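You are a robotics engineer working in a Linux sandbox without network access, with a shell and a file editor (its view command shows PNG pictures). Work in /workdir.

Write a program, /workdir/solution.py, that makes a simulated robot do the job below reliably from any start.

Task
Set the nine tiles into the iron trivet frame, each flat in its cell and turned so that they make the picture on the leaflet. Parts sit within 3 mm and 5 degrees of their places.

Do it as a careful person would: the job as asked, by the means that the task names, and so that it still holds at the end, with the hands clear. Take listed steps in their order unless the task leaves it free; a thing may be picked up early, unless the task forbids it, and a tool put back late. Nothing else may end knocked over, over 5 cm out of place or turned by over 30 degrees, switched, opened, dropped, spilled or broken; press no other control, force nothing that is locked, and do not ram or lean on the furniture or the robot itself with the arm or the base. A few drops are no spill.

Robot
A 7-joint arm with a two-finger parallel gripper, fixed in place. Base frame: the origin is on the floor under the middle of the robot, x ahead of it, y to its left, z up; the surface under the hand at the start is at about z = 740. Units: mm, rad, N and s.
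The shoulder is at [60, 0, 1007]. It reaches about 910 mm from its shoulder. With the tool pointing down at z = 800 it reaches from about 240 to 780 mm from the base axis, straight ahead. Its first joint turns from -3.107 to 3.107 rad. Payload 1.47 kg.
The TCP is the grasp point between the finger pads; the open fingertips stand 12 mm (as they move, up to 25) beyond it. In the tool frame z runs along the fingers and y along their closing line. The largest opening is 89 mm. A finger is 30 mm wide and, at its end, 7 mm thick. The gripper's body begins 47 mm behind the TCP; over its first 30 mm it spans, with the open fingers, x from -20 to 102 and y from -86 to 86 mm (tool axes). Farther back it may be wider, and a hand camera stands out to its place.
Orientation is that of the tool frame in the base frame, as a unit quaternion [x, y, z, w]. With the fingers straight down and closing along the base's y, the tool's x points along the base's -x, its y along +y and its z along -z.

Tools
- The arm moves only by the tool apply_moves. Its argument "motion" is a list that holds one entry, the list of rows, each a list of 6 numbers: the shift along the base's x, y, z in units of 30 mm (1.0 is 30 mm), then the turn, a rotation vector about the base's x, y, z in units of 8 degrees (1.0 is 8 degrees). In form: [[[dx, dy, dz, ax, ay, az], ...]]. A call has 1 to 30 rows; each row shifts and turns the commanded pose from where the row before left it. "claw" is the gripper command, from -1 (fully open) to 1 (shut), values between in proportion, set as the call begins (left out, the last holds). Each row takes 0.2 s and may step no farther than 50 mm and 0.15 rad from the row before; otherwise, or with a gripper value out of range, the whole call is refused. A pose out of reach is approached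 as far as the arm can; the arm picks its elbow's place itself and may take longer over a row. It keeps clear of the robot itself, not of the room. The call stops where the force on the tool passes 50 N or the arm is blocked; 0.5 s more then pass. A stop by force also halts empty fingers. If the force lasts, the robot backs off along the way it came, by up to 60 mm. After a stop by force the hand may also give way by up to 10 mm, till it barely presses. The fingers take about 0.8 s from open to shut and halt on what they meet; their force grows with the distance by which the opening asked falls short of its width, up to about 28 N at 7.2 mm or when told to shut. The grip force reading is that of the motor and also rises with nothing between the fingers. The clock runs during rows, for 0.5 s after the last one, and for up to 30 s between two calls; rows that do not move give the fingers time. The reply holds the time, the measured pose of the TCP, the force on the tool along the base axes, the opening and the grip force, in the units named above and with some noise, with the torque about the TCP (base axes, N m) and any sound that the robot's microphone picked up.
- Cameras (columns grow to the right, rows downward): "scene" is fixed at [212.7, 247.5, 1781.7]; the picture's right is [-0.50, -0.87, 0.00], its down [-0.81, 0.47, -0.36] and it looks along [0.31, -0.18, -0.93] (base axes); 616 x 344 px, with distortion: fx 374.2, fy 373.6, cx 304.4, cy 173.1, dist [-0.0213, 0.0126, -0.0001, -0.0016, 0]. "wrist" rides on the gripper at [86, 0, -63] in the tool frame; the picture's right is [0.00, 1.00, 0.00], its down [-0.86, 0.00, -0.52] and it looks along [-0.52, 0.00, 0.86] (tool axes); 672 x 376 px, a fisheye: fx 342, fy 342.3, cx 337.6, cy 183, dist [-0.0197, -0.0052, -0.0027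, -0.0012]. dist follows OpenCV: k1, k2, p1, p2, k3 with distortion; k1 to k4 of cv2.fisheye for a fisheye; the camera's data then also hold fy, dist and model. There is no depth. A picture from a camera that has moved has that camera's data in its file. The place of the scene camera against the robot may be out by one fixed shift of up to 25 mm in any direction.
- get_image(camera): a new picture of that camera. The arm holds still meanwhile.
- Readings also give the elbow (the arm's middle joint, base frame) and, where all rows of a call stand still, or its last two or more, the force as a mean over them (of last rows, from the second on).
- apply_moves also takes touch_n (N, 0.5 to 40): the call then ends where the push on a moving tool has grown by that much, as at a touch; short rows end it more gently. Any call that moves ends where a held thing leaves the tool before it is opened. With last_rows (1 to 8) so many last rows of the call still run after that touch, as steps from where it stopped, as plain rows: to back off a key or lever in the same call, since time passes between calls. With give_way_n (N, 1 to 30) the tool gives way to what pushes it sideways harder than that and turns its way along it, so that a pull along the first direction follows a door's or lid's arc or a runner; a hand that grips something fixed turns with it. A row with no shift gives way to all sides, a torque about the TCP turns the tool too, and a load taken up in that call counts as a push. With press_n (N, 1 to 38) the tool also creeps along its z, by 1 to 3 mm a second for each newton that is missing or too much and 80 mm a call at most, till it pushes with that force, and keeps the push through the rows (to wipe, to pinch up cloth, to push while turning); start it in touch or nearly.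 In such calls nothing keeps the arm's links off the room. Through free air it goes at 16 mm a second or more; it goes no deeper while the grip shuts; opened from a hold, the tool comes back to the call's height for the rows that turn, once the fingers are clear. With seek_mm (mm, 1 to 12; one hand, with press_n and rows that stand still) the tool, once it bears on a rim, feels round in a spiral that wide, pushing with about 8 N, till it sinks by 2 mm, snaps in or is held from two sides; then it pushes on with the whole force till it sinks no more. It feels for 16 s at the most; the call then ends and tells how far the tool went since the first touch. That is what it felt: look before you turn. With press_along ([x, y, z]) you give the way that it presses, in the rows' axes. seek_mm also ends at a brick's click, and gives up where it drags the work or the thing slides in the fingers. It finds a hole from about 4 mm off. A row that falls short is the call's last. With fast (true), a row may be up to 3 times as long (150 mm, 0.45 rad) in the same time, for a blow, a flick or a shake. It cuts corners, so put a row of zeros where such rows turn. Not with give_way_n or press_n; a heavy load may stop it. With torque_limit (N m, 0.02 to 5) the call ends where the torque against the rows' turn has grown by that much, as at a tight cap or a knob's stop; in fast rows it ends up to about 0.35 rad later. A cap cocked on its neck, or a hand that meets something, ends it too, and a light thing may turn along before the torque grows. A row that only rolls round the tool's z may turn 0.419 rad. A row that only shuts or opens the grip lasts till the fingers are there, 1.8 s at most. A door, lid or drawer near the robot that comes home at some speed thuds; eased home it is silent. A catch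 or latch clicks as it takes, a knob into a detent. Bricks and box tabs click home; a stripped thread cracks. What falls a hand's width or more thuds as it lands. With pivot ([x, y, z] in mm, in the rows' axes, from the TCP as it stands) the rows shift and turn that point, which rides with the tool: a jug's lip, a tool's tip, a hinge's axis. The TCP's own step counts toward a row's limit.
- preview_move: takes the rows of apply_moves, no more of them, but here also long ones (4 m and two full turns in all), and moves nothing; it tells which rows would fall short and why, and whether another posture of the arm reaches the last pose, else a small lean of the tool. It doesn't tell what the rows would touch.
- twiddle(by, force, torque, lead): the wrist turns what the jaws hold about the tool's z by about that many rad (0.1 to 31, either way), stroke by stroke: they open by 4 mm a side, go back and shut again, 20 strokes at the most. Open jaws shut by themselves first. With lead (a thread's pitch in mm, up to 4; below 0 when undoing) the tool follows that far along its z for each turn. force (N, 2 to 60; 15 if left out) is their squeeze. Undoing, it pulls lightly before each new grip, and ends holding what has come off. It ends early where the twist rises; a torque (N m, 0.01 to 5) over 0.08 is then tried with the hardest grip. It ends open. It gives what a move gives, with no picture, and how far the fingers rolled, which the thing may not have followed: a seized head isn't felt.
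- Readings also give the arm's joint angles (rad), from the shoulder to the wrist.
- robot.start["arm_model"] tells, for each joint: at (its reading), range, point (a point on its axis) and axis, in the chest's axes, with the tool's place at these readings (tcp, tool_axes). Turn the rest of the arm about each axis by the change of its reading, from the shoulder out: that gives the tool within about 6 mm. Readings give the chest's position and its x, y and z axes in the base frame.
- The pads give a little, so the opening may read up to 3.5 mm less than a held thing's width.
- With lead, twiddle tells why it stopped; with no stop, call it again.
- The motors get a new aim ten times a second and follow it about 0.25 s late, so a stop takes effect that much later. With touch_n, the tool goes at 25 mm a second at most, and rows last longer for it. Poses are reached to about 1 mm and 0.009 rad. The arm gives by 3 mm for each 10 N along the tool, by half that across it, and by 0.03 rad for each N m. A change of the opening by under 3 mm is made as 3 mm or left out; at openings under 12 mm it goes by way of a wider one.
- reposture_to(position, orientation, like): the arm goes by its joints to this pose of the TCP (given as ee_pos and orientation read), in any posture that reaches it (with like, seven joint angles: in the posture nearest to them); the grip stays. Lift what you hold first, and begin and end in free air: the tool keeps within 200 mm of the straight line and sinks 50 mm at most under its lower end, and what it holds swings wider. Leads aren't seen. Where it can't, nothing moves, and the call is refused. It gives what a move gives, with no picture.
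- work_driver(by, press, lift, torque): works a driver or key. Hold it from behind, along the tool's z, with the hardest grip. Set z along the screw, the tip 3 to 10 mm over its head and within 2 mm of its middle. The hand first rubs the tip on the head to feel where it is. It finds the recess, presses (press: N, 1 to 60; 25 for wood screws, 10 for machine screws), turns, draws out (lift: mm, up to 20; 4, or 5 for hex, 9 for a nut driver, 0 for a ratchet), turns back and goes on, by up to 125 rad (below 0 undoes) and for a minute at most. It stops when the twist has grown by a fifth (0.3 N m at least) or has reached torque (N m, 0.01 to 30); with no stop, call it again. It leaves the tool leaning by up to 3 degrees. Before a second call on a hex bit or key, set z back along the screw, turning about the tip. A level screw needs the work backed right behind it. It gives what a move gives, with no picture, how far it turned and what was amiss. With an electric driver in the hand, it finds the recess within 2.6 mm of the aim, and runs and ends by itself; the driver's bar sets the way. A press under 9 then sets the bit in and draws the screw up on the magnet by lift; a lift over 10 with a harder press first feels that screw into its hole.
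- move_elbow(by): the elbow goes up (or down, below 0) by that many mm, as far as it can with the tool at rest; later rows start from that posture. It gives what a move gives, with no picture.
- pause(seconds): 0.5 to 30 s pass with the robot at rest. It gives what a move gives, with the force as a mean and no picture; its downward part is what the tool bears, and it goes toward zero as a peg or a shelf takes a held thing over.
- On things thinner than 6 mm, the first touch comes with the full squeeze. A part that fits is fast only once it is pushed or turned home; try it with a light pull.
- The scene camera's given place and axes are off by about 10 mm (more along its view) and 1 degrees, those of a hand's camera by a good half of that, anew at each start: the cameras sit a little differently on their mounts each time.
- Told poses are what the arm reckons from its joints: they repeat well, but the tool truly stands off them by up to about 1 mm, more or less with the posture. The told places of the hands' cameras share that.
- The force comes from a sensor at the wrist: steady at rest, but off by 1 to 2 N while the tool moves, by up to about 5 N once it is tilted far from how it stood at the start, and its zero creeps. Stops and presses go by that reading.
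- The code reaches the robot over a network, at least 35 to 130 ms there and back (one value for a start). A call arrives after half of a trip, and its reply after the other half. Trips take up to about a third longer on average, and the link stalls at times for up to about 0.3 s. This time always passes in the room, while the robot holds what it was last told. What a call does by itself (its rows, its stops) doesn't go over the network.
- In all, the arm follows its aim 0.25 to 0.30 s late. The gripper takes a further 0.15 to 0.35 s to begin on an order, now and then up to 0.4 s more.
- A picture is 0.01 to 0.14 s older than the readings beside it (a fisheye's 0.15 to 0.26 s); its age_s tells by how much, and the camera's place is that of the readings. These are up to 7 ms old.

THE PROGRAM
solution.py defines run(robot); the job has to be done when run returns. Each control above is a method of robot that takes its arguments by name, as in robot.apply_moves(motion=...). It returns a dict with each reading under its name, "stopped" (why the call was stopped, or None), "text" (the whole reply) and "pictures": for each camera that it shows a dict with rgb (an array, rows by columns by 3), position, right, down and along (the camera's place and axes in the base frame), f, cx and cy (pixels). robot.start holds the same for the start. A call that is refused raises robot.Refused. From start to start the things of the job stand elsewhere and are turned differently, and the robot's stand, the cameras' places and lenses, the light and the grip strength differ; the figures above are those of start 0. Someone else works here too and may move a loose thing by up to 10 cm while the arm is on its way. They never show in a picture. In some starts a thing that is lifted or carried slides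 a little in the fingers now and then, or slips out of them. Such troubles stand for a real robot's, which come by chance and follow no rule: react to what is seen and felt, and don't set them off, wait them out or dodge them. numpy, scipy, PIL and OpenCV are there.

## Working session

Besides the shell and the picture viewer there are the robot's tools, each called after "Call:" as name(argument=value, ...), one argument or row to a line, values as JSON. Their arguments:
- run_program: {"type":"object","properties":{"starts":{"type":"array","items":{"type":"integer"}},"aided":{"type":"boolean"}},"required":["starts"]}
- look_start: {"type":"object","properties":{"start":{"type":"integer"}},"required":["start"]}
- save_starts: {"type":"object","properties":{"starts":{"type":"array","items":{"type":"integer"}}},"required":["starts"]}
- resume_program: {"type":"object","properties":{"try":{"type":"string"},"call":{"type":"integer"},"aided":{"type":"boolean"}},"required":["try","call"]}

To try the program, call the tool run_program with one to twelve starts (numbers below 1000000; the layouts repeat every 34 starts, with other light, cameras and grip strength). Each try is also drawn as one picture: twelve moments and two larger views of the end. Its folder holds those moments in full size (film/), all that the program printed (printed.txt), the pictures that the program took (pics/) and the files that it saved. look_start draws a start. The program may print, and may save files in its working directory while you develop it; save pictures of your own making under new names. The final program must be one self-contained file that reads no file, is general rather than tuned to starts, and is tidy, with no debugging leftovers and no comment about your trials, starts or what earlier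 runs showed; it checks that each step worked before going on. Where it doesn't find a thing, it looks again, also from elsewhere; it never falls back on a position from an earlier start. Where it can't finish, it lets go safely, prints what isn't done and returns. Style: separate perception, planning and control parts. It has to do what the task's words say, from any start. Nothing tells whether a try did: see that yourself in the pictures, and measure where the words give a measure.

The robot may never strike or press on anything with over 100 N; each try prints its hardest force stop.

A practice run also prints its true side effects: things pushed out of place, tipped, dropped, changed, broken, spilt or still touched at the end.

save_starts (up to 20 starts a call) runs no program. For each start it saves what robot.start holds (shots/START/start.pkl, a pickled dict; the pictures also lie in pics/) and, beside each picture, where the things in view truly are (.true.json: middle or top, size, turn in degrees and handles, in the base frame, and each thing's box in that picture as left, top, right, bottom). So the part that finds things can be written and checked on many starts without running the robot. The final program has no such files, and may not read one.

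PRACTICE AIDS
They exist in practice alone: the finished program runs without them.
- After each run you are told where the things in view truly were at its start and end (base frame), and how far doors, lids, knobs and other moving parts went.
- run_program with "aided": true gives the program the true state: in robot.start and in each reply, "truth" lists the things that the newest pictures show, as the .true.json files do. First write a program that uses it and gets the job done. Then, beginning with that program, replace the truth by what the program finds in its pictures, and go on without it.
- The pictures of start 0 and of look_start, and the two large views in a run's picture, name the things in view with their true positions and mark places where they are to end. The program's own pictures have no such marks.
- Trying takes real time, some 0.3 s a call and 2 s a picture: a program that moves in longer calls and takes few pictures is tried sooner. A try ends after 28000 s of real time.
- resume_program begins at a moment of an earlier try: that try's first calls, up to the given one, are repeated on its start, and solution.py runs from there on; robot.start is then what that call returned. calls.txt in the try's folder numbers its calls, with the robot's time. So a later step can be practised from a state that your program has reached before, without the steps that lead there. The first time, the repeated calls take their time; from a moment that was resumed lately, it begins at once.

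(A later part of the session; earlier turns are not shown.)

```bash
cd /workdir && wc -l parts/*.py && cat parts/0_head.py && cat parts/1_perception.py
```

```text
  173 parts/0_head.py
  296 parts/1_perception.py
  208 parts/2_frame.py
  384 parts/3_planning.py
  105 parts/4_control.py
  368 parts/5_job.py
 1534 total
"""Set the nine tiles into the trivet frame so that they make the leaflet's picture.

Parts: geometry, perception, planning, control and the job itself.
Lengths are in mm and angles in rad; a pose is a 4 x 4 matrix in the base frame.
"""
import itertools
from dataclasses import dataclass, field, replace

import cv2
import numpy as np
from scipy.optimize import least_squares
from scipy.spatial.transform import Rotation
import pickle, time, traceback #DEBUG
LOG = globals().get('LOG') or open('log.txt', 'w', buffering=1) #DEBUG
np.set_printoptions(precision=2, suppress=True, linewidth=170) #DEBUG
def brief(pose): return '%s %.1f %.1f' % (pose[:3, 3].round(1), np.degrees(yaw_of(pose)), np.degrees(tilt_of(pose))) #DEBUG

# =============================================================================
# Geometry
# =============================================================================

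QUARTER = np.pi / 2
TABLE_Z = 740.0

# A tile's pose is that of the middle of its face, z up, x toward a blue border.
TILE_HALF = 25.0
TILE_THICKNESS = 11.0
LYING_Z = TABLE_Z + TILE_THICKNESS

# The frame's pose is that of its middle at the height of the rim.
FRAME_HALF = 90.5
FRAME_HEIGHT = 23.0
SCROLL_REACH = 107.0
SCROLL_HALF_WIDTH = 22.0
CELL_PITCH = 55.0
CELL_DEPTH = 5.0
CELLS = list(itertools.product((-1, 0, 1), repeat=2))

# The kinds of tile in the order of the leaflet's steps: middle, sides, corners.
KINDS = ("sunflower", "petal", "leaf")

# The leaflet stands like a tent. Its pose is that of the middle of its front foot, x to its back.
LEAFLET_HALF_WIDTH = 210.0
LEAFLET_DEPTH = 193.0
LEAFLET_HEIGHT = 265.0

# The tool's x points to the camera's side, its y along the closing line, its z along the fingers.
FULL_OPENING = 88.8
FINGER_HALF_WIDTH = 15.0
SHOULDER = np.array([60.0, 0.0, 1007.0])


def make_pose(position, rotation=np.eye(3)):
    pose = np.eye(4)
    pose[:3, :3] = rotation
    pose[:3, 3] = position
    return pose


def turn(rotation_vector):
    return cv2.Rodrigues(np.asarray(rotation_vector, float))[0]


def turn_vector(rotation):
    return Rotation.from_matrix(rotation).as_rotvec()


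def flat_pose(x, y, z, yaw=0.0):
    return make_pose([x, y, z], turn([0, 0, yaw]))


def small_pose(step):
    """The pose for a shift and a rotation vector, given as six numbers."""
    return make_pose(step[:3], turn(step[3:6]))


def shifted(pose, shift):
    return make_pose(pose[:3, 3] + shift, pose[:3, :3])


def at_height(pose, z):
    return shifted(pose, [0, 0, z - pose[2, 3]])


def invert(pose):
    return make_pose(-pose[:3, :3].T @ pose[:3, 3], pose[:3, :3].T)


def transform(pose, points):
    return np.asarray(points) @ pose[:3, :3].T + pose[:3, 3]


def yaw_of(pose):
    return np.arctan2(pose[1, 0], pose[0, 0])


def tilt_of(pose):
    return np.arccos(min(1.0, abs(pose[2, 2])))


def levelled(pose):
    return flat_pose(*pose[:3, 3], yaw_of(pose))


def bearing_of(pose):
    """The direction in which a pose lies, seen from the shoulder."""
    return np.arctan2(pose[1, 3] - SHOULDER[1], pose[0, 3] - SHOULDER[0])


def wrap(angle, period=2 * np.pi):
    return (angle + period / 2) % period - period / 2


def spacing(a, b):
    """The level distance between two poses."""
    return np.linalg.norm(a[:2, 3] - b[:2, 3])


def mismatch(a, b):
    """The distance and the angle between two poses."""
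    return np.linalg.norm(a[:3, 3] - b[:3, 3]), np.linalg.norm(turn_vector(a[:3, :3].T @ b[:3, :3]))


def lattice(*axes):
    return np.array(list(itertools.product(*axes)), float)


def fingertip_reach(opening):
    """How far the fingertips stand beyond the TCP: the fingers swing on an arc."""
    return np.interp(opening, [0, 31, 50, 56, 62, 71, 89], [24.8, 25.2, 23.2, 22.3, 21.3, 19.1, 12.7])


def seat_pose(frame, cell):
    """How a tile lies in a cell to make the leaflet's picture: the blue borders run round the outside."""
    yaw = np.arctan2(cell[1], cell[0]) - (QUARTER / 2 if kind_for(cell) == "leaf" else 0)
    return frame @ flat_pose(*CELL_PITCH * np.array(cell), TILE_THICKNESS - CELL_DEPTH, yaw)


def kind_for(cell):
    return KINDS[abs(cell[0]) + abs(cell[1])]


def box_surface(x, y, z, step):
    """Points on the faces of a box that spans these three ranges."""
    ticks = [np.linspace(low, high, int(np.ceil(abs(high - low) / step)) + 1) for low, high in (x, y, z)]
    points = lattice(*ticks)
    return points[np.any([np.isin(points[:, axis], ticks[axis][[0, -1]]) for axis in range(3)], axis=0)]


@dataclass
class Solid:
    """A convex body, given by the outward normals of its faces and their distances from its pose."""
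    pose: np.ndarray
    normals: np.ndarray
    offsets: np.ndarray

    def distance(self, points):
        """How far the nearest point is outside (at least), or below nought inside."""
        heights = transform(invert(self.pose), points) @ self.normals.T - self.offsets
        return float(heights.max(1).min())


def block(pose, half_x, half_y):
    """A box that reaches down into the table, with the pose in the middle of its top."""
    return Solid(pose, np.vstack([np.eye(3), -np.eye(3)[:2]]), np.array([half_x, half_y, 0, half_x, half_y]))


def leaflet_solid(pose):
    rise, run = np.array([LEAFLET_HEIGHT, LEAFLET_DEPTH / 2]) / np.hypot(LEAFLET_HEIGHT, LEAFLET_DEPTH / 2)
    return Solid(pose, np.array([[-rise, 0, run], [rise, 0, run], [0, 1, 0], [0, -1, 0], [0, 0, 1]]),
                 np.array([0, rise * LEAFLET_DEPTH, LEAFLET_HALF_WIDTH, LEAFLET_HALF_WIDTH, LEAFLET_HEIGHT]))


# =============================================================================
# Perception
# =============================================================================

WHITE, NAVY, SKY = (232, 222, 196), (36, 54, 130), (88, 134, 200)
GREEN, RED, AMBER = (52, 116, 50), (190, 58, 30), (236, 160, 24)
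PATTERN_HALF = 22.5
PATTERN_STEP = 0.5


def lens(base, tip, half_width):
    """The outline of a pointed leaf."""
    base, tip = np.array(base, float), np.array(tip, float)
    along = np.linspace(0, 1, 60)[:, None]
    across = (tip - base)[::-1] * [-1, 1] / np.linalg.norm(tip - base)
    spine = base + along * (tip - base)
    bulge = half_width * np.sin(np.pi * along ** 1.24) * across
    return np.vstack([spine + bulge, (spine - bulge)[::-1]])


def compass(count):
    """That many unit vectors, evenly spread."""
    angles = np.linspace(0, 2 * np.pi, count, endpoint=False)
    return np.column_stack([np.cos(angles), np.sin(angles)])


def glaze(kind):
    """The ground colour of a kind of tile and the shapes that are painted on it, in order."""
    border = np.array([[18.6, -30], [30, -30], [30, 30], [18.6, 30]])
    circle = compass(90)
    if kind == "petal":
        side = lens((-27.83, 8.28), (4.93, 18.48), 6.56)
        return WHITE, [(NAVY, border), (SKY, side), (SKY, side * [1, -1]),
                       (NAVY, lens((-28.44, 0), (16.02, 0), 11.43)),
                       (WHITE, lens((-22.08, 0), (4.6, 0), 4.7)),
                       (AMBER, lens((-15.13, 0), (-0.48, 0), 2.06))]
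    if kind == "leaf":
        side = lens((-11.58, -24.18), (16.44, -4.43), 5.57)
        return WHITE, [(NAVY, border), (NAVY, border[:, ::-1]), (GREEN, side), (GREEN, side[:, ::-1]),
                       (GREEN, lens((-24.49, -24.49), (15.08, 15.08), 8.16)),
                       (WHITE, lens((-17.18, -17.18), (8.43, 8.43), 1.41)),
                       (RED, 4.38 * circle - 21.42)]
    rays = [(RED, lens(6.61 * way, 23.87 * way, 3.93)) for way in compass(12)]
    return AMBER, rays + [(WHITE, 9.61 * circle), (NAVY, 6.56 * circle), (AMBER, 2.65 * circle)]


def paint(kind, step):
    """The face of a tile as an image with pixels of that size: columns along x, rows along y."""
    fine, (ground, shapes) = 20, glaze(kind)
    image = np.full((int(2 * PATTERN_HALF * fine),) * 2 + (3,), ground, np.uint8)
    for colour, outline in shapes:
        corners = np.round(((outline + PATTERN_HALF) * fine - 0.5) * 16).astype(np.int32)
        cv2.fillPoly(image, [corners], colour, shift=4)
    size = round(2 * PATTERN_HALF / step)
    return cv2.resize(image.astype(np.float32), (size, size), interpolation=cv2.INTER_AREA)


def plane_grid(half, step):
    """The points of a square image that lies in the plane z = 0."""
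    ticks = np.arange(step / 2 - half, half, step)
    x, y = np.meshgrid(ticks, ticks)
    return np.stack([x, y, np.zeros_like(x)], -1)


def blur(image, sigma):
    return cv2.GaussianBlur(image, (0, 0), sigma, borderType=cv2.BORDER_REFLECT)


SEARCH_STEP = 3.0
SURE_SCORE = 0.72
CLEAR_SCORE = 0.9
FACE_GRID = plane_grid(PATTERN_HALF, PATTERN_STEP)
FACE_CORNERS = lattice([-18, 18], [-18, 18], [0])
PATTERNS = {kind: paint(kind, PATTERN_STEP) for kind in KINDS}


def contrasts(image):
    """A coarse image with its contrast evened out, so that shade and glare matter little."""
    detail = blur(image, 0.6) - blur(image, 2.5)
    return detail / np.sqrt(blur((detail ** 2).sum(-1), 2.5) + 40)[..., None]


THUMBNAILS = {kind: contrasts(paint(kind, SEARCH_STEP)) for kind in KINDS}


@dataclass(eq=False)
class Tile:
    kind: str
    pose: np.ndarray
    score: float = 0.0

    def corners(self, margin=0.0):
        side = [-TILE_HALF - margin, TILE_HALF + margin]
        return transform(self.pose, lattice(side, side, [-TILE_THICKNESS - margin, margin]))

    def pose_like(self, other):
        """Its pose; for the sunflower, which looks the same after a quarter turn, the one nearest to `other`."""
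        quarters = round(wrap(yaw_of(other) - yaw_of(self.pose)) / QUARTER) if self.kind == "sunflower" else 0
        return self.pose @ flat_pose(0, 0, 0, quarters * QUARTER)

    def lies_like(self, kind, pose, distance, angle):
        off, turned = mismatch(self.pose_like(pose), pose)
        return self.kind == kind and off < distance and turned < angle


def seated_tiles(frame, cells):
    return [Tile(kind_for(cell), seat_pose(frame, cell)) for cell in cells]


class View:
    """A picture of the wrist camera, with the tool's pose and the opening at that moment."""

    def __init__(self, picture, tool, opening, mount):
        self.lens = {key: picture[key] for key in ("f", "fy", "cx", "cy", "dist")}
        self.rgb = np.asarray(picture["rgb"], np.float32)
        axes = np.column_stack([picture["right"], picture["down"], picture["along"]])
        self.told = make_pose(picture["position"], Rotation.from_matrix(axes).as_matrix())
        self.tool, self.opening = tool, opening
        self.set_mount(mount)

    def set_mount(self, mount):
        """Take the camera to sit that far off its told pose, and mark the pixels that show the table."""
        self.pose = self.told @ mount
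        rows, columns = np.indices(self.rgb.shape[:2])
        radius = np.hypot(columns - self.lens["cx"], rows - self.lens["cy"])
        self.usable = (radius < 1.01 * self.lens["f"]).astype(np.uint8)
        self.usable[[0, -1]] = self.usable[:, [0, -1]] = 0
        inner, tip = self.opening / 2, fingertip_reach(self.opening)
        for side in (-1, 1):
            finger = lattice([-16, 16], side * np.array([inner, inner + 9]), [tip + 1, tip - 50])
            knuckle = lattice([-16, 18], side * np.array([inner, inner + 20]), [tip - 42, tip - 60])
            self.cover(self.usable, transform(self.tool, finger))
            self.cover(self.usable, transform(self.tool, knuckle))

    def cover(self, mask, corners):
        """Clear the part of the mask where a convex body shows."""
        pixels = self.project(corners)
        if np.abs(pixels).max() < 1000:
            cv2.fillConvexPoly(mask, cv2.convexHull(np.round(pixels).astype(np.int32)), 0)

    def project(self, points, camera=None):
        x, y, z = np.moveaxis(transform(invert(self.pose if camera is None else camera), points), -1, 0)
        radius = np.hypot(x, y) + 1e-9
        angle = np.minimum(np.arctan2(radius, z), 1.5)
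        scale = angle * np.polyval([*self.lens["dist"][::-1], 1], angle ** 2) / radius
        return np.stack([self.lens["f"] * scale * x + self.lens["cx"],
                         self.lens["fy"] * scale * y + self.lens["cy"]], -1)

    def sample(self, points, mask=None):
        """The colours at a two-dimensional array of points, and which of them are in sight."""
        pixels = self.project(points).astype(np.float32)
        colours = cv2.remap(self.rgb, pixels, None, cv2.INTER_LINEAR, borderMode=cv2.BORDER_REPLICATE)
        seen = cv2.remap(self.usable if mask is None else mask, pixels, None, cv2.INTER_NEAREST)
        return colours, seen > 0

    def pixel_size(self, point):
        """How many mm of a level surface one pixel spans at that point."""
        ray = self.pose[:3, 3] - point
        return np.linalg.norm(ray) ** 1.5 / abs(ray[2]) ** 0.5 / self.lens["f"]


# ---- Tiles ------------------------------------------------------------------

def band_pass(image, sigma):
    """The detail of a face image, without its grain and its light and shade; colour counts less."""
    image = image @ np.float32([[0.30, 0.25, -0.08], [0.59, -0.21, -0.17], [0.11, -0.04, 0.25]])
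    return blur(image, sigma / PATTERN_STEP) - blur(image, (3 + 2 * sigma) / PATTERN_STEP)


def fit_tile(view, kind, pose, free, sigmas=(2.0, 1.0, 0.4)):
    """Move a tile's pose till its pattern lies on the picture.

    With `free` all six freedoms are fitted, else only those within the face's plane.
    """
    x, y = FACE_GRID[..., 0], FACE_GRID[..., 1]
    softness = 0.7 * view.pixel_size(pose[:3, 3]) / PATTERN_STEP
    freedoms = list(range(6)) if free else [0, 1, 5]
    score = 0.0
    for sigma in sigmas:
        pattern = band_pass(blur(PATTERNS[kind], softness), sigma)
        for _ in range(8):
            colours, seen = view.sample(transform(pose, FACE_GRID))
            if seen.mean() < 0.6:
                return Tile(kind, pose, 0.0)
            weight = np.clip(2 * blur(seen.astype(np.float32), 3) - 1, 0, 1)[..., None]
            detail = band_pass(colours, sigma) * weight
            model = pattern * weight
            model = model * np.sqrt((detail ** 2).sum((0, 1)) / (model ** 2).sum((0, 1)))
            overlap, power, energy = (blur((a * b).sum(-1), 4 / PATTERN_STEP) for a, b in
                                      ((detail, model), (model, model), (detail, detail)))
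            score = float(np.mean(overlap / np.sqrt(power * energy + 1e-6)))
            model = model * np.maximum(overlap / (power + 1e-6), 0)[..., None]
            slope_y, slope_x = np.gradient((model + detail) / 2, PATTERN_STEP, axis=(0, 1))
            eye = invert(pose)[:3, :3] @ view.pose[:3, 3] + invert(pose)[:3, 3]
            slope_z = (slope_x * (x - eye[0])[..., None] + slope_y * (y - eye[1])[..., None]) / eye[2]
            x3, y3 = x[..., None], y[..., None]
            slopes = np.stack([slope_x, slope_y, slope_z, slope_z * y3, -slope_z * x3,
                               slope_y * x3 - slope_x * y3], -1)
            error = detail - model
            unrest = blur((error ** 2).sum(-1), 2 / PATTERN_STEP)
            trust = (1 / np.sqrt(unrest + np.median(unrest) + 1e-3))[..., None]
            jacobian = (slopes * trust[..., None]).reshape(-1, 6)[:, freedoms]
            normal = jacobian.T @ jacobian
            step = np.zeros(6)
            step[freedoms] = -np.linalg.solve(normal + np.diag(1e-4 * np.diag(normal) + 1e-6),
                                              jacobian.T @ (error * trust).ravel())
            size = np.abs(step * [1, 1, 1, 25, 25, 25]).max()
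            pose = pose @ small_pose(step * min(1.0, 4.0 / (size + 1e-9)))
            if size < 0.05 * sigma:
                break
    return Tile(kind, pose, score)


def guess_tiles(view, middle, half, kinds=KINDS):
    """Likely tiles in a level square round `middle`, by correlation at all turns; the best first."""
    grid = plane_grid(half, SEARCH_STEP)
    guesses = []
    for yaw in np.arange(0, QUARTER - 0.01, QUARTER / 9):
        plane = flat_pose(*middle, yaw)
        colours, seen = view.sample(transform(plane, grid))
        image = contrasts(colours)
        size = len(THUMBNAILS["leaf"])
        in_sight = cv2.matchTemplate(seen.astype(np.float32), np.ones((size, size), np.float32),
                                     cv2.TM_CCORR) > 0.7 * size ** 2
        for kind in kinds:
            for quarters in range(1 if kind == "sunflower" else 4):
                thumbnail = np.ascontiguousarray(np.rot90(THUMBNAILS[kind], -quarters))
                match = cv2.matchTemplate(image, thumbnail, cv2.TM_CCOEFF_NORMED) * in_sight
                peaks = (match > 0.35) & (match == cv2.dilate(match, np.ones((9, 9))))
                for row, column in zip(*np.nonzero(peaks)):
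                    place = grid[row, column, :2] + PATTERN_HALF - SEARCH_STEP / 2
                    guesses.append(Tile(kind, plane @ flat_pose(*place, 0, quarters * QUARTER), match[row, column]))
    return sorted(guesses, key=lambda tile: -tile.score)


def distinct(tiles, apart=25.0):
    """The best tile of each group that stand for the same one."""
    kept = []
    for tile in sorted(tiles, key=lambda tile: -tile.score):
        if all(spacing(tile.pose, other.pose) > apart for other in kept):
            kept.append(tile)
    return kept


def square_up(view, pose):
    """A sunflower's rays repeat every 30 degrees: take the turn with which its corners are amber."""
    def amber(candidate):
        colours, seen = view.sample(transform(candidate, lattice([-21, 21], [-21, 21], [0]))[None])
        return np.mean(seen * (colours[..., 1] - colours[..., 2]) / (colours.sum(-1) + 20))

    return max((pose @ flat_pose(0, 0, 0, twelfths * np.pi / 6) for twelfths in (0, -1, 1)), key=amber)


def find_tiles(view, middle, half, frame, leaflet, free=False):
    """The tiles that show in a level square round `middle`; those over the frame lie at its height."""
    eye, found = view.pose[:3, 3], []
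    for guess in distinct(guess_tiles(view, middle, half))[:16]:
        ray = guess.pose[:3, 3] - eye
        if guess.score < 0.45 or leaflet_solid(leaflet).distance(np.linspace(eye, eye + ray, 99)) < 0:
            continue
        raised = eye + ray * (frame[2, 3] + TILE_THICKNESS - CELL_DEPTH - eye[2]) / ray[2]
        over_frame = np.abs(transform(invert(frame), raised)[:2]).max() < FRAME_HALF
        pose = make_pose(raised, guess.pose[:3, :3]) if over_frame else guess.pose
        tile = fit_tile(view, guess.kind, pose, False, (2.0, 1.0))
        if tile.kind == "sunflower":
            tile = fit_tile(view, tile.kind, square_up(view, tile.pose), False, (1.0,))
        if free:
            tile = fit_tile(view, tile.kind, tile.pose, True)
        if tile.score > SURE_SCORE and tile.pose[2, 3] > LYING_Z - 6:
            found.append(tile)
    return distinct(found, 15.0)


def steadied(tile):
    """The tile without the slight tilt that is only the fit's noise."""
    if abs(tile.pose[2, 3] - LYING_Z) < 4.5 and tilt_of(tile.pose) < 0.12:
        return Tile(tile.kind, at_height(levelled(tile.pose), LYING_Z), tile.score)
    return Tile(tile.kind, levelled(tile.pose), tile.score) if tilt_of(tile.pose) < 0.03 else tile


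def find_held_tile(view, kind, expected):
    """The tile between the fingers, which may have slid from where it is expected, or None."""
    tile = fit_tile(view, kind, expected, True, (3.0, 2.0, 1.0, 0.4))
    if tile.score < CLEAR_SCORE:
        guesses = guess_tiles(view, expected[:3, 3], 60, [kind])[:3]
        tile = max([tile] + [fit_tile(view, kind, guess.pose_like(expected), True, (3.0, 2.0, 1.0, 0.4))
                             for guess in guesses], key=lambda candidate: candidate.score)
    print('  held %.2f' % tile.score, brief(invert(expected) @ tile.pose), 'tilt', np.degrees(turn_vector((invert(expected) @ tile.pose)[:3, :3])), file=LOG) #DEBUG
    return steadied(tile) if tile.score > SURE_SCORE and tile.lies_like(kind, expected, 30, 0.9) else None


def is_seated(tile, seat):
    """Whether all corners of a tile's face are where they are when it lies flat in its cell."""
    square = lattice([-TILE_HALF, TILE_HALF], [-TILE_HALF, TILE_HALF], [0])
    off = transform(invert(seat) @ tile.pose_like(seat), square) - square
    return np.abs(off[:, :2]).max() < 2.8 and off[:, 2].max() < 2.0
```

```bash
cd /workdir && cat parts/2_frame.py
```

```text
# ---- Table, frame and leaflet -----------------------------------------------

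MAP_MIDDLE = (600.0, 0.0)
MAP_HALF = 640.0
MAP_STEP = 4.0
MAP_GRID = plane_grid(MAP_HALF, MAP_STEP)


def warmth(colours):
    """High on the wooden table, about nought on iron and on paper."""
    return np.log((colours[..., 0] + 6) / (colours[..., 2] + 6))


def wood_warmth(views):
    samples = [view.sample(transform(flat_pose(*MAP_MIDDLE, TABLE_Z), plane_grid(300, 20))) for view in views]
    return np.median(np.concatenate([warmth(colours)[seen] for colours, seen in samples]))


def is_bare(views, place):
    """Whether most of the views that show that place of the table show plain wood there."""
    wood, votes = wood_warmth(views), []
    for view in views:
        colours, seen = view.sample(transform(flat_pose(*place, TABLE_Z), plane_grid(55, 5)))
        if seen.mean() > 0.9:
            votes.append(np.mean(np.abs(warmth(colours)[seen] - wood) < 0.3) > 0.97)
    return 2 * sum(votes) > len(votes)


def turned_maps(views, z, yaws):
    """For each yaw a level plane at that height, and what each view shows on it."""
    maps = [view.sample(transform(flat_pose(*MAP_MIDDLE, z), MAP_GRID)) for view in views]
    maps = [np.dstack([colours, seen.astype(np.float32)]) for colours, seen in maps]
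    for yaw in yaws:
        warp = cv2.getRotationMatrix2D(((len(MAP_GRID) - 1) / 2,) * 2, np.degrees(yaw), 1.0)
        turned = [cv2.warpAffine(image, warp, MAP_GRID.shape[:2]) for image in maps]
        yield flat_pose(*MAP_MIDDLE, z, yaw), [(image[..., :3], image[..., 3] > 0.99) for image in turned]


def slid(image, distance, axis):
    """The map as seen that many mm farther along x (axis 0) or y (axis 1)."""
    return np.roll(image, -round(distance / MAP_STEP), 1 - axis)


def edge_score(maps, step_of, axis, gap, length):
    """How much of a line across `axis` shows a step, from 0 to 1, as a mean over the views."""
    total = count = 0
    for colours, seen in maps:
        both = slid(seen, -gap, axis) & slid(seen, gap, axis)
        total = total + both * np.clip(step_of(slid(colours, -gap, axis), slid(colours, gap, axis)), 0, 1)
        count = count + both
    size = round(length / MAP_STEP) | 1
    mean = (total / np.maximum(count, 1)).astype(np.float32)
    return cv2.blur(mean, (size, 3) if axis else (3, size), borderType=cv2.BORDER_CONSTANT)


def peak(planes, scores, least):
    """The pose in the middle of the highest peak of these scored planes, or None if it is too low."""
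    scores = np.array(scores)
    if scores.max() < least:
        return None
    top = np.nonzero(scores > 0.95 * scores.max())
    weights = scores[top] - 0.95 * scores.max()
    poses = [planes[index] @ flat_pose(*MAP_GRID[row, column]) for index, row, column in zip(*top)]
    best = poses[np.argmax(weights)]
    weights *= [spacing(pose, best) < 50 and mismatch(pose, best)[1] < 0.3 for pose in poses]
    print('peak %.2f' % scores.max(), file=LOG) #DEBUG
    return flat_pose(*np.average([[*pose[:3, 3], yaw_of(pose)] for pose in poses], 0, weights))


def find_frame(views):
    """The rough pose of the square that has wood on all four sides, or None."""
    planes, scores = [], []
    for plane, maps in turned_maps(views, TABLE_Z + FRAME_HEIGHT, np.radians(np.arange(-45, 45, 5))):
        sides = []
        for axis, way in itertools.product((0, 1), (-1, 1)):
            score = edge_score(maps, lambda a, b: way * (warmth(b) - warmth(a)) / 0.5, axis, 16, 2 * FRAME_HALF)
            sides.append(slid(blur(score, 2), way * FRAME_HALF, axis))
        planes.append(plane)
        scores.append((np.mean(sides, 0) + np.min(sides, 0)) / 2)
    return peak(planes, scores, 0.3)


def find_leaflet(views, frame):
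    """The line behind the frame where wood gives way to paper, which is colder and bluer, or None."""
    wood = wood_warmth(views)

    def to_paper(near, far):
        gain = np.log((far + 6) / (near + 6))
        step = np.minimum(np.minimum(warmth(near), wood) - warmth(far), gain[..., 2])
        return np.tanh(step / 0.2) * (np.abs(warmth(near) - wood) < 0.45) * (gain[..., 1] > -0.35)

    planes, scores = [], []
    for plane, maps in turned_maps(views, TABLE_Z, np.radians(np.arange(-44, 45, 1.5))):
        behind = transform(plane, MAP_GRID)[..., 0] > frame[0, 3]
        planes.append(plane)
        scores.append(behind * edge_score(maps, to_paper, 0, 4, 2 * LEAFLET_HALF_WIDTH))
    return peak(planes, scores, 0.3)


@dataclass
class Outline:
    """Rays of one view that graze the frame, each with the edge that it grazes, out of so many sought."""
    rays: np.ndarray
    points: np.ndarray
    ways: np.ndarray
    focal_length: float
    sought: int

    def errors(self, frame_in_camera):
        """How far each ray misses its edge, in pixels."""
        normals = np.cross(transform(frame_in_camera, self.points), self.ways @ frame_in_camera[:3, :3].T)
        return self.focal_length * (normals * self.rays).sum(1) / np.linalg.norm(normals, axis=1)


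def step_in_profile(profile, in_sight, pixel):
    """Where a row of colours steps from iron to something warmer, or None. A pixel spans that many entries."""
    width = 2 * int(max(2.2 * pixel, 5))
    if len(profile) < width + 3:
        return None
    rise = warmth(profile[width:]) - warmth(profile[:-width])
    rise = rise * (np.convolve(in_sight, np.ones(width + 1), "valid") > width) * (warmth(profile[:-width]) < 0.5)
    start = int(np.argmax(rise * np.linalg.norm(profile[width:] - profile[:-width], axis=1)))
    if start in (0, len(rise) - 1) or rise[start - 1:start + 2].min() < 0.15:
        return None
    window = profile[start:start + width + 1]
    change = window[-1] - window[0]
    share = np.clip((window - window[0]) @ change / (change @ change), 0, 1)
    return start + width + 0.5 - share.sum()


def trace_outline(view, frame, reach, tiles):
    """Find the frame's outline within `reach` of where it should show, but not behind these tiles.

    A side whose wall faces the camera is left out, as its top and its foot can't be told apart.
    """
    mask = view.usable.copy()
    for tile in tiles:
        view.cover(mask, tile.corners(0.5))
    stations = np.arange(SCROLL_HALF_WIDTH + 4, FRAME_HALF - 1 - reach / 2, 3.0)
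    stations = np.r_[-stations, stations]
    step, sought, marks, points, ways = 0.2, 0, [], [], []
    across = FRAME_HALF + np.arange(-reach - 2, reach + 2, step)
    grid = np.stack(np.broadcast_arrays(across, np.add.outer(stations, [-1, 0, 1]).reshape(-1, 1), 0), -1)
    for side in (flat_pose(0, 0, 0, quarters * QUARTER) for quarters in range(4)):
        eye = transform(invert(frame @ side), view.pose[:3, 3])
        if eye[0] - FRAME_HALF > 0.08 * eye[2]:
            continue
        colours, seen = view.sample(transform(frame @ side, grid), mask)
        profiles = colours.reshape(len(stations), 3, -1, 3).mean(1)
        for station, profile, in_sight in zip(stations, profiles, seen.reshape(len(stations), 3, -1).all(1)):
            point = transform(side, [FRAME_HALF, station, 0])
            index = step_in_profile(profile, in_sight, view.pixel_size(transform(frame, point)) / step)
            sought += in_sight.all()
            if index is not None:
                marks.append(transform(side, [across[0] + index * step, station, 0]))
                points.append(point)
                ways.append(side[:3, 1])
    rays = transform(invert(view.pose) @ frame, np.reshape(marks, (-1, 3)))
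    return Outline(rays / np.linalg.norm(rays, axis=1, keepdims=True), np.reshape(points, (-1, 3)),
                   np.reshape(ways, (-1, 3)), view.lens["f"], sought)


def fit_robustly(errors, values, spreads):
    """The values that best explain these errors (pixels) and lie within about these spreads of nought."""
    for _ in range(2):
        scale = 0.4 + 1.5 * np.median(np.abs(np.r_[errors(values), 0]))
        values = least_squares(lambda trial: np.r_[scale * np.arcsinh(errors(trial) / scale), trial / spreads],
                               values, x_scale="jac").x
    return values


def fit_frame(view, frame, tiles):
    """The frame's pose as this view shows it, close to the pose given, or None if it shows elsewhere."""
    def errors(values):
        return outline.errors(invert(view.pose) @ frame @ small_pose(values))

    outline = trace_outline(view, frame, 3.0, tiles)
    step = fit_robustly(errors, np.zeros(6), np.array([0.6, 0.6, 0.4, 0.002, 0.002, 0.003]))
    fitting = np.sum(np.abs(errors(step)) < 0.8)
    print('  frame fit', step[:3].round(2), np.degrees(step[3:]).round(2), np.abs(outline.ways).sum(0)[:2], fitting, 'of', outline.sought, file=LOG) #DEBUG
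    return frame @ small_pose(step) if fitting >= 0.5 * outline.sought - 5 and np.abs(step[:3]).max() < 2.5 else None


def fit_mount(views, frame, filled_cells, mount, reaches):
    """How far the camera sits off its told pose, and the frame's pose, from views of the frame.

    The third value is the share of the outline's points that fit both.
    """
    spreads = 0.3 * np.array([8, 8, 12, 0.02, 0.02, 0.02, 100, 100, 0.3, 0.002, 0.002, 1])
    level = at_height(levelled(frame), TABLE_Z + FRAME_HEIGHT)
    values = np.r_[mount[:3, 3], turn_vector(mount[:3, :3]), np.zeros(6)]
    for reach in reaches:
        for view in views:
            view.set_mount(small_pose(values[:6]))
        frame = level @ small_pose(values[6:])
        outlines = [trace_outline(view, frame, reach, seated_tiles(frame, filled_cells)) for view in views]

        def errors(trial):
            return np.concatenate([outline.errors(invert(view.told @ small_pose(trial)) @ level @ small_pose(trial[6:]))
                                   for view, outline in zip(views, outlines)])

        values = fit_robustly(errors, values, spreads)
    left = np.abs(errors(values))
    print('mount', values[:3].round(2), np.degrees(values[3:6]).round(2), 'frame', (level @ small_pose(values[6:]))[:3, 3].round(1), np.degrees(values[9:]).round(2), [(len(o.rays), int(o.sought)) for o in outlines], np.percentile(left, [50, 90]).round(2), file=LOG) #DEBUG
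    sought = max(sum(outline.sought for outline in outlines), 100)
    return small_pose(values[:6]), level @ small_pose(values[6:]), np.sum(left < 2) / sought
```

```bash
cd /workdir && cat parts/3_planning.py
```

```text
# =============================================================================
# Planning
# =============================================================================

OPEN_WIDTH = 60.0
SLIDE_WIDTH = 20.0
GRIP_DEPTH = 9.0
SHALLOW_DEPTHS = (4.5, 2.5)
LEANS = np.radians([0, 15, 25, 35, 45, 55])
CLEAR_Z = TABLE_Z + 45.0
SEARCH_Z = TABLE_Z + 170.0
SURVEY_Z = TABLE_Z + 390.0


def tile_solid(tile):
    return block(tile.pose, TILE_HALF, TILE_HALF)


@dataclass
class Scene:
    """What is known of the table, with the last views from above and the tool poses already tried on tiles."""
    frame: np.ndarray
    leaflet: np.ndarray
    views: list
    filled: set
    loose: list = field(default_factory=list)
    tried: list = field(default_factory=list)

    def empty_cells(self, kind=None):
        return [cell for cell in CELLS if cell not in self.filled and kind in (None, kind_for(cell))]

    def lacks_tiles(self):
        return any(sum(tile.kind == kind for tile in self.loose) < len(self.empty_cells(kind)) for kind in KINDS)

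    def strays(self):
        """The loose tiles that lie on the frame or on one another."""
        return [tile for tile in self.loose if tile.pose[2, 3] > LYING_Z + 1]

    def forget(self, pose):
        self.loose = [tile for tile in self.loose if spacing(tile.pose, pose) > 20]

    def note(self, tiles):
        """Take in fresh sightings; they replace what was known at their places."""
        tiles = [tile for tile in tiles if not any(tile.lies_like(seated.kind, seated.pose, 12, 0.3)
                                                   for seated in seated_tiles(self.frame, self.filled))]
        for tile in tiles:
            self.forget(tile.pose)
        self.loose += tiles

    def low_solids(self, but=None):
        scrolls = shifted(self.frame, [0, 0, -2])
        tiles = [tile for tile in self.loose + seated_tiles(self.frame, self.filled) if tile is not but]
        return [block(self.frame, FRAME_HALF, FRAME_HALF),
                block(scrolls, SCROLL_REACH, SCROLL_HALF_WIDTH),
                block(scrolls, SCROLL_HALF_WIDTH, SCROLL_REACH),
                *map(tile_solid, tiles)]


# ---- The arm's reach and the hand's room ------------------------------------

DOWN = np.diag([1.0, -1.0, -1.0])
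JOINT_POINTS = SHOULDER + [[0, 0, 0], [0, 0, 0], [0, 0, 293], [52.5, 0, 293],
                           [-25, 0, 635.5], [-25, 0, 635.5], [-101, 0, 732.5]]
JOINT_AXES = np.eye(3)[[2, 1, 2, 1, 2, 1, 2]]
JOINT_RANGES = np.array([[-1.8, 1.8], [-1.0, 1.9], [-1, 1], [0.58, 3.05], [-1.5, 1.5], [-1.0, 2.6], [-2.85, 2.85]])
JOINT_EASE = np.array([1, 1, 0.4, 1, 1, 1, 1])
TOOL_AT_ZERO = make_pose(SHOULDER + [-101, 0, 882.3], np.diag([-1.0, -1.0, 1.0]))
LINK_RADIUS = 60.0
HAND_BODY = np.vstack([box_surface((-15, 15), (-52, 52), (-47, -15), 15),
                       box_surface((-20, 102), (-86, 86), (-77, -47), 15),
                       box_surface((-45, 105), (-70, 70), (-140, -77), 25),
                       box_surface((-50, 50), (-50, 50), (-300, -140), 25)])
FINGER = np.vstack([box_surface((-FINGER_HALF_WIDTH, FINGER_HALF_WIDTH), (0, 7), (-9, 0), 3.5),
                    box_surface((-FINGER_HALF_WIDTH, FINGER_HALF_WIDTH), (0, 12), (-36, -10), 6)])


def tool_rotation(yaw, lean=0.0):
    """Fingers down, the camera's side toward `yaw`; a lean tips the fingers toward that side."""
    return turn([0, 0, yaw]) @ DOWN @ turn([0, lean, 0])


def arm_chain(joints):
    """The tool's pose, and a point on each joint and its axis."""
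    pose, points, axes = np.eye(4), [], []
    for angle, point, axis in zip(joints, JOINT_POINTS, JOINT_AXES):
        points.append(transform(pose, point))
        axes.append(pose[:3, :3] @ axis)
        rotation = turn(angle * axis)
        pose = pose @ make_pose(point - rotation @ point, rotation)
    return pose @ TOOL_AT_ZERO, np.array(points), np.array(axes)


def solve_arm(tool):
    """The joint angles that reach a pose with the elbow about upright and well within their ranges, or None."""
    joints = np.array([bearing_of(tool), 0.6, 0, 1.4, 0, 1.0, wrap(bearing_of(tool) - yaw_of(tool))])
    for _ in range(25):
        pose, points, axes = arm_chain(joints)
        error = np.r_[tool[:3, 3] - pose[:3, 3], 200 * turn_vector(tool[:3, :3] @ pose[:3, :3].T)]
        if np.linalg.norm(error) < 0.3:
            return joints if np.all((JOINT_RANGES[:, 0] < joints) & (joints < JOINT_RANGES[:, 1])) else None
        jacobian = np.hstack([np.cross(axes, pose[:3, 3] - points), 200 * axes]).T * JOINT_EASE
        step = JOINT_EASE * (jacobian.T @ np.linalg.solve(jacobian @ jacobian.T + 9 * np.eye(6), error))
        joints = joints + step * min(1.0, 0.5 / np.abs(step).max())
        joints[3] = max(joints[3], 0.5)
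    return None


def hand_points(tool, opening):
    finger = FINGER + [0, opening / 2, fingertip_reach(opening)]
    return transform(tool, np.vstack([finger, finger * [1, -1, 1], HAND_BODY]))


def lowest_point(tool, opening):
    return hand_points(tool, opening)[:, 2].min()


def room_to_leaflet(scene, tool, opening):
    """How far hand and forearm stay from the leaflet (minus infinity out of reach), and the joint angles."""
    joints = solve_arm(tool)
    if joints is None:
        return -np.inf, None
    leaflet, points = leaflet_solid(scene.leaflet), arm_chain(joints)[1]
    forearm = np.linspace(points[3], points[5], 12)
    return min(leaflet.distance(hand_points(tool, opening)), leaflet.distance(forearm) - LINK_RADIUS), joints


def room_below(scene, tool, opening, but=None):
    """How far the hand stays from the frame and the tiles."""
    hand = hand_points(tool, opening)
    return min(solid.distance(hand) for solid in scene.low_solids(but))


def strain(scene, tool, opening=OPEN_WIDTH):
    """How awkward a pose is: nought with room all round, infinite if it can't be taken."""
    room, joints = room_to_leaflet(scene, tool, opening)
    if room < 2:
        return np.inf
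    return ((max(0, 35 - room) / 11) ** 2 + 3 * max(0, 0.8 - joints[3]) + max(0, abs(joints[4]) - 0.7)
            + 2 * max(0, abs(joints[6]) - 2.2))


# ---- Ways to move a tile ----------------------------------------------------

TILE_FOOT = box_surface((-TILE_HALF, TILE_HALF), (-TILE_HALF, TILE_HALF), (-TILE_THICKNESS, 1 - TILE_THICKNESS), 10)


@dataclass
class Move:
    """A tile goes to a cell, or else aside. `hold` is the tool's pose in the tile's axes.

    A move with a `slide_to` pose slides the tile there under the fingertips; any other carries it.
    """
    cost: float
    tile: Tile
    hold: np.ndarray
    cell: tuple = None
    quarters: int = 0
    slide_to: np.ndarray = None

    def tool_on(self, tile):
        return (tile.pose if self.slide_to is None else levelled(tile.pose)) @ self.hold


def grip_pose(quarters, lean=0.0, depth=GRIP_DEPTH):
    """Fingertips on two opposite edges of a tile, that deep below its face."""
    rotation, tip = tool_rotation(quarters * QUARTER, lean), fingertip_reach(2 * TILE_HALF)
    place = -rotation @ [-FINGER_HALF_WIDTH * np.sin(2 * lean), 0, tip]
    drop = (rotation @ [-FINGER_HALF_WIDTH, 0, tip])[2]
    return make_pose([*place[:2], -drop - depth], rotation)


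def press_pose(yaw, lean):
    """Both fingertips in the middle of a tile's face."""
    rotation = tool_rotation(yaw, lean)
    return make_pose(-rotation @ [-FINGER_HALF_WIDTH * np.sign(lean), 0, fingertip_reach(SLIDE_WIDTH)], rotation)


def lifted(tool, tile_pose):
    """The tool's pose once it has raised a tile from there till it passes over all others."""
    return shifted(tool, [0, 0, max(CLEAR_Z - transform(tile_pose, TILE_FOOT)[:, 2].min(), 25)])


def hold_cost(scene, tile_pose, hold, opening=OPEN_WIDTH):
    """The strain at a tile and above it, and more for each time that this has been tried."""
    tool = tile_pose @ hold
    cost = strain(scene, tool, opening)
    if cost < np.inf:
        cost += strain(scene, lifted(tool, tile_pose), opening)
    return cost + 5 * sum(np.all(np.less(mismatch(tool, earlier), (8, 0.12))) for earlier in scene.tried)


def grip_cost(scene, tile, grip):
    tool = tile.pose @ grip
    below = min(room_below(scene, tool, OPEN_WIDTH, tile), room_below(scene, tool, 2 * TILE_HALF, tile))
    if below < -2.5 or lowest_point(tool, 2 * TILE_HALF) < TABLE_Z:
        return np.inf
    return (max(0, 5 - below) / 2.5) ** 2 + hold_cost(scene, tile.pose, grip)


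def seating_cost(scene, seat, grip):
    """A finger that comes down on a neighbour has to let go a few mm sooner, which costs more."""
    hand = hand_points(seat @ grip, 2 * TILE_HALF)
    early = any(tile_solid(tile).distance(hand) < 0 for tile in seated_tiles(scene.frame, scene.filled))
    return hold_cost(scene, seat, grip, 2 * TILE_HALF) + 2 * early


def easy_grips(scene, tile):
    """From how many sides a tile can be taken upright and with ease."""
    return sum(grip_cost(scene, tile, grip_pose(quarters)) < 1 for quarters in range(4))


def carries(scene, tile, lean):
    """The ways to take a tile at that lean straight to a cell, and to take it just to lay it aside.

    A tile astray may leave no room for a deep grip, so shallow ones are tried on it too.
    """
    astray = tile in scene.strays()
    cells = [cell for cell in scene.empty_cells(tile.kind)
             if all(stray is tile or spacing(seat_pose(scene.frame, cell), stray.pose) > 75
                    for stray in scene.strays())]
    for side, depth in itertools.product(range(4), [GRIP_DEPTH, *(SHALLOW_DEPTHS if astray else ())]):
        grip = grip_pose(side, lean, depth)
        cost = grip_cost(scene, tile, grip) + 4 * lean + (GRIP_DEPTH - depth) / 2
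        if cost == np.inf:
            continue
        if astray or cells:
            yield Move(cost + (28 if not astray and easy_grips(scene, tile) >= 3 else 8), tile, grip)
        for cell, quarters in itertools.product(cells, range(4 if tile.kind == "sunflower" else 1)):
            seat = seat_pose(scene.frame, cell) @ flat_pose(0, 0, 0, quarters * QUARTER)
            way = spacing(tile.pose, seat) / 300 + abs(wrap(yaw_of(seat) - yaw_of(tile.pose))) / 6
            yield Move(cost + way + seating_cost(scene, seat, grip) + (30 if lean else 0), tile, grip, cell, quarters)


def slides(scene, tile, goals, leans, cell=None):
    """The ways to slide a tile to one of these poses, each given with its cost, by the handiest holds."""
    start, holds = levelled(tile.pose), []
    for spin, lean in itertools.product(np.radians(np.arange(-150, 151, 30)), leans):
        hold = press_pose(bearing_of(start) + spin - yaw_of(start), lean)
        holds.append((hold_cost(scene, start, hold) + 4 * lean + abs(spin) / 10, hold))
    for (effort, hold), (cost, goal) in itertools.product(sorted(holds, key=lambda entry: entry[0])[:4], goals):
        yield Move(cost + effort + strain(scene, goal @ hold), tile, hold, cell, slide_to=goal)


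def nudges(scene, tile):
    """The ways to slide home a tile that lies nearly as it should in a cell."""
    for cell in scene.empty_cells(tile.kind):
        seat = Tile(tile.kind, levelled(seat_pose(scene.frame, cell))).pose_like(tile.pose)
        off, turned = spacing(tile.pose, seat), abs(wrap(yaw_of(tile.pose) - yaw_of(seat)))
        if off < 30 and turned < 0.7:
            yield from slides(scene, tile, [(off / 2 + 25 * turned - 4, seat)], LEANS[:1], cell)


def drags(scene, tile):
    """The ways to slide a tile that is hard to take along the table, to where it is easier or at least nearer."""
    solids = scene.low_solids(tile) + [leaflet_solid(scene.leaflet)]

    def room(pose):
        return min(solid.distance(transform(pose, TILE_FOOT)) for solid in solids)

    if tile in scene.strays() or easy_grips(scene, tile):
        return
    least, goals = min(room(tile.pose), 5) - 0.5, []
    for way in compass(12):
        path = (shifted(tile.pose, [*(distance * way), 0]) for distance in range(5, 151, 5))
        for goal in list(itertools.takewhile(lambda pose: room(pose) > least, path))[4::5]:
            moved = Tile(tile.kind, goal)
            after = replace(scene, loose=[moved if other is tile else other for other in scene.loose])
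            cost = min(10 + (goal[0, 3] - tile.pose[0, 3]) / 20,
                       *(grip_cost(after, moved, grip_pose(quarters)) for quarters in range(4)))
            goals.append((12 + cost + spacing(goal, tile.pose) / 50, goal))
    yield from slides(scene, tile, goals, LEANS[:5])


def plan_move(scene):
    """The best next move: tiles astray come first, then the leaflet's order. None if there is none."""
    def least_cost():
        return min((move.cost for move in moves), default=np.inf)

    kind = next(kind for kind in KINDS if scene.empty_cells(kind))
    for tiles in (scene.strays(), [tile for tile in scene.loose if tile.kind == kind]):
        moves = [move for tile in tiles for move in [*nudges(scene, tile), *carries(scene, tile, 0)]]
        for lean in LEANS[1:]:
            if least_cost() > 8 + 4 * lean:
                moves += [move for tile in tiles for move in carries(scene, tile, lean)]
        if least_cost() > 14:
            moves += [move for tile in tiles for move in drags(scene, tile)]
        if least_cost() < np.inf:
            return min(moves, key=lambda move: move.cost)
    return None


def plan_lay_down(scene, grip, tool):
    """A bare place on the table near the tool, where a held tile can be taken again from any side. Or None."""
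    places = [(SHOULDER[:2] + radius * np.array([np.cos(bearing), np.sin(bearing)]), bearing)
              for radius in np.arange(380, 681, 30) for bearing in np.radians(np.arange(-48, 49, 3))]
    wanted = SHOULDER[:2] + (tool[:2, 3] - SHOULDER[:2]) * (1 + tilt_of(grip))
    for place, bearing in sorted(places, key=lambda entry: np.linalg.norm(entry[0] - wanted)):
        middle = [[*place, LYING_Z]]
        if (min(solid.distance(middle) for solid in scene.low_solids()) < 60
                or leaflet_solid(scene.leaflet).distance(middle) < 110 or not is_bare(scene.views, place)):
            continue
        for yaw in (bearing, yaw_of(tool)):
            pose = flat_pose(*place, LYING_Z, yaw - yaw_of(grip))
            if strain(scene, pose @ grip) < 1.5 and plan_path(scene, tool, lifted(pose @ grip, pose),
                                                              2 * TILE_HALF, True):
                return pose
    return None


# ---- Viewpoints and paths ---------------------------------------------------

def survey_poses(attempt):
    """Poses high above everything that show the whole table; each attempt looks from other places."""
    radius, offset = [(450, 0), (520, 14), (400, -14)][attempt % 3]
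    stops = [(-34, 0, 30), (-26, 80, 50), (0, 80, 50), (0, 0, 30), (34, 0, 30), (26, 80, 50)]
    poses = []
    for bearing, farther, lean in stops:
        bearing = np.radians(bearing + offset)
        place = SHOULDER[:2] + (radius + farther) * np.array([np.cos(bearing), np.sin(bearing)])
        poses.append(make_pose([*place, SURVEY_Z], tool_rotation(bearing, np.radians(lean))))
    return poses


def drawn_back(pose, distance):
    """The pose moved that far toward the robot, but not too near to it."""
    return shifted(pose, [-np.clip(pose[0, 3] - 340, 0, distance), 0, 0])


def viewpoints(scene, wanted):
    """The wanted poses, each drawn back as far as it takes to have room, or left out."""
    for pose in wanted:
        options = (drawn_back(pose, distance) for distance in (0, 20, 40, 70, 100, 150))
        yield from itertools.islice((option for option in options if strain(scene, option, FULL_OPENING) < 2), 1)


def frame_viewpoints(scene, spins_and_heights):
    """Poses over the frame's middle; each is given by the hand's turn in quarters and a height over the rim."""
    return viewpoints(scene, [scene.frame @ make_pose([0, 0, height], tool_rotation(quarters * QUARTER))
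                              for quarters, height in spins_and_heights])


def search_viewpoints(scene, tool):
    """Poses that show the table round that pose of the tool, first as it stands and then from other sides."""
    rotations = [tool[:3, :3]] + [tool_rotation(bearing_of(tool) + spin) for spin in (1.7, 0, -1.7)]
    return viewpoints(scene, [make_pose([*tool[:2, 3], SEARCH_Z], rotation) for rotation in rotations])


def blend(start, goal, step, angle_step=0.12):
    """Poses in a straight line to the goal; the hand turns the way that its last joint allows."""
    def numbers(pose):
        swing = turn_vector(tool_rotation(yaw_of(pose)).T @ pose[:3, :3])
        return np.r_[pose[:3, 3], bearing_of(pose) + wrap(yaw_of(pose) - bearing_of(pose)), swing]

    first, last = numbers(start), numbers(goal)
    count = int(np.ceil(max(np.linalg.norm((last - first)[:3]) / step,
                            (abs(last[3] - first[3]) + np.linalg.norm((last - first)[4:])) / angle_step, 1)))
    rows = np.linspace(first, last, count + 1)[1:]
    return [make_pose(row[:3], tool_rotation(row[3]) @ turn(row[4:])) for row in rows]


def plan_path(scene, start, goal, opening, holding):
    """Poses from start to goal that stay in reach and clear of the leaflet, or None. A held tile stays level."""
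    def via(pose, distance):
        pose = drawn_back(pose, distance)
        return pose if holding or not distance else make_pose(pose[:3, 3], tool_rotation(yaw_of(pose)))

    enough = min([25] + [room_to_leaflet(scene, pose, opening)[0] - 1 for pose in (start, goal)])
    best, best_room = None, 0.0
    for out, back in sorted(itertools.product((0, 60, 120, 200), repeat=2), key=sum):
        corners = [start, via(start, out), via(goal, back), goal]
        path = [pose for a, b in zip(corners, corners[1:]) if not np.allclose(a, b)
                for pose in blend(a, b, 25 if holding else 35)] or [goal]
        room = np.inf
        for pose in path[::-2]:
            room = min(room, room_to_leaflet(scene, pose, opening)[0])
            if room <= best_room:
                break
        if room > best_room:
            best, best_room = path, room
        if best_room >= max(enough, 2):
            break
    return best
```

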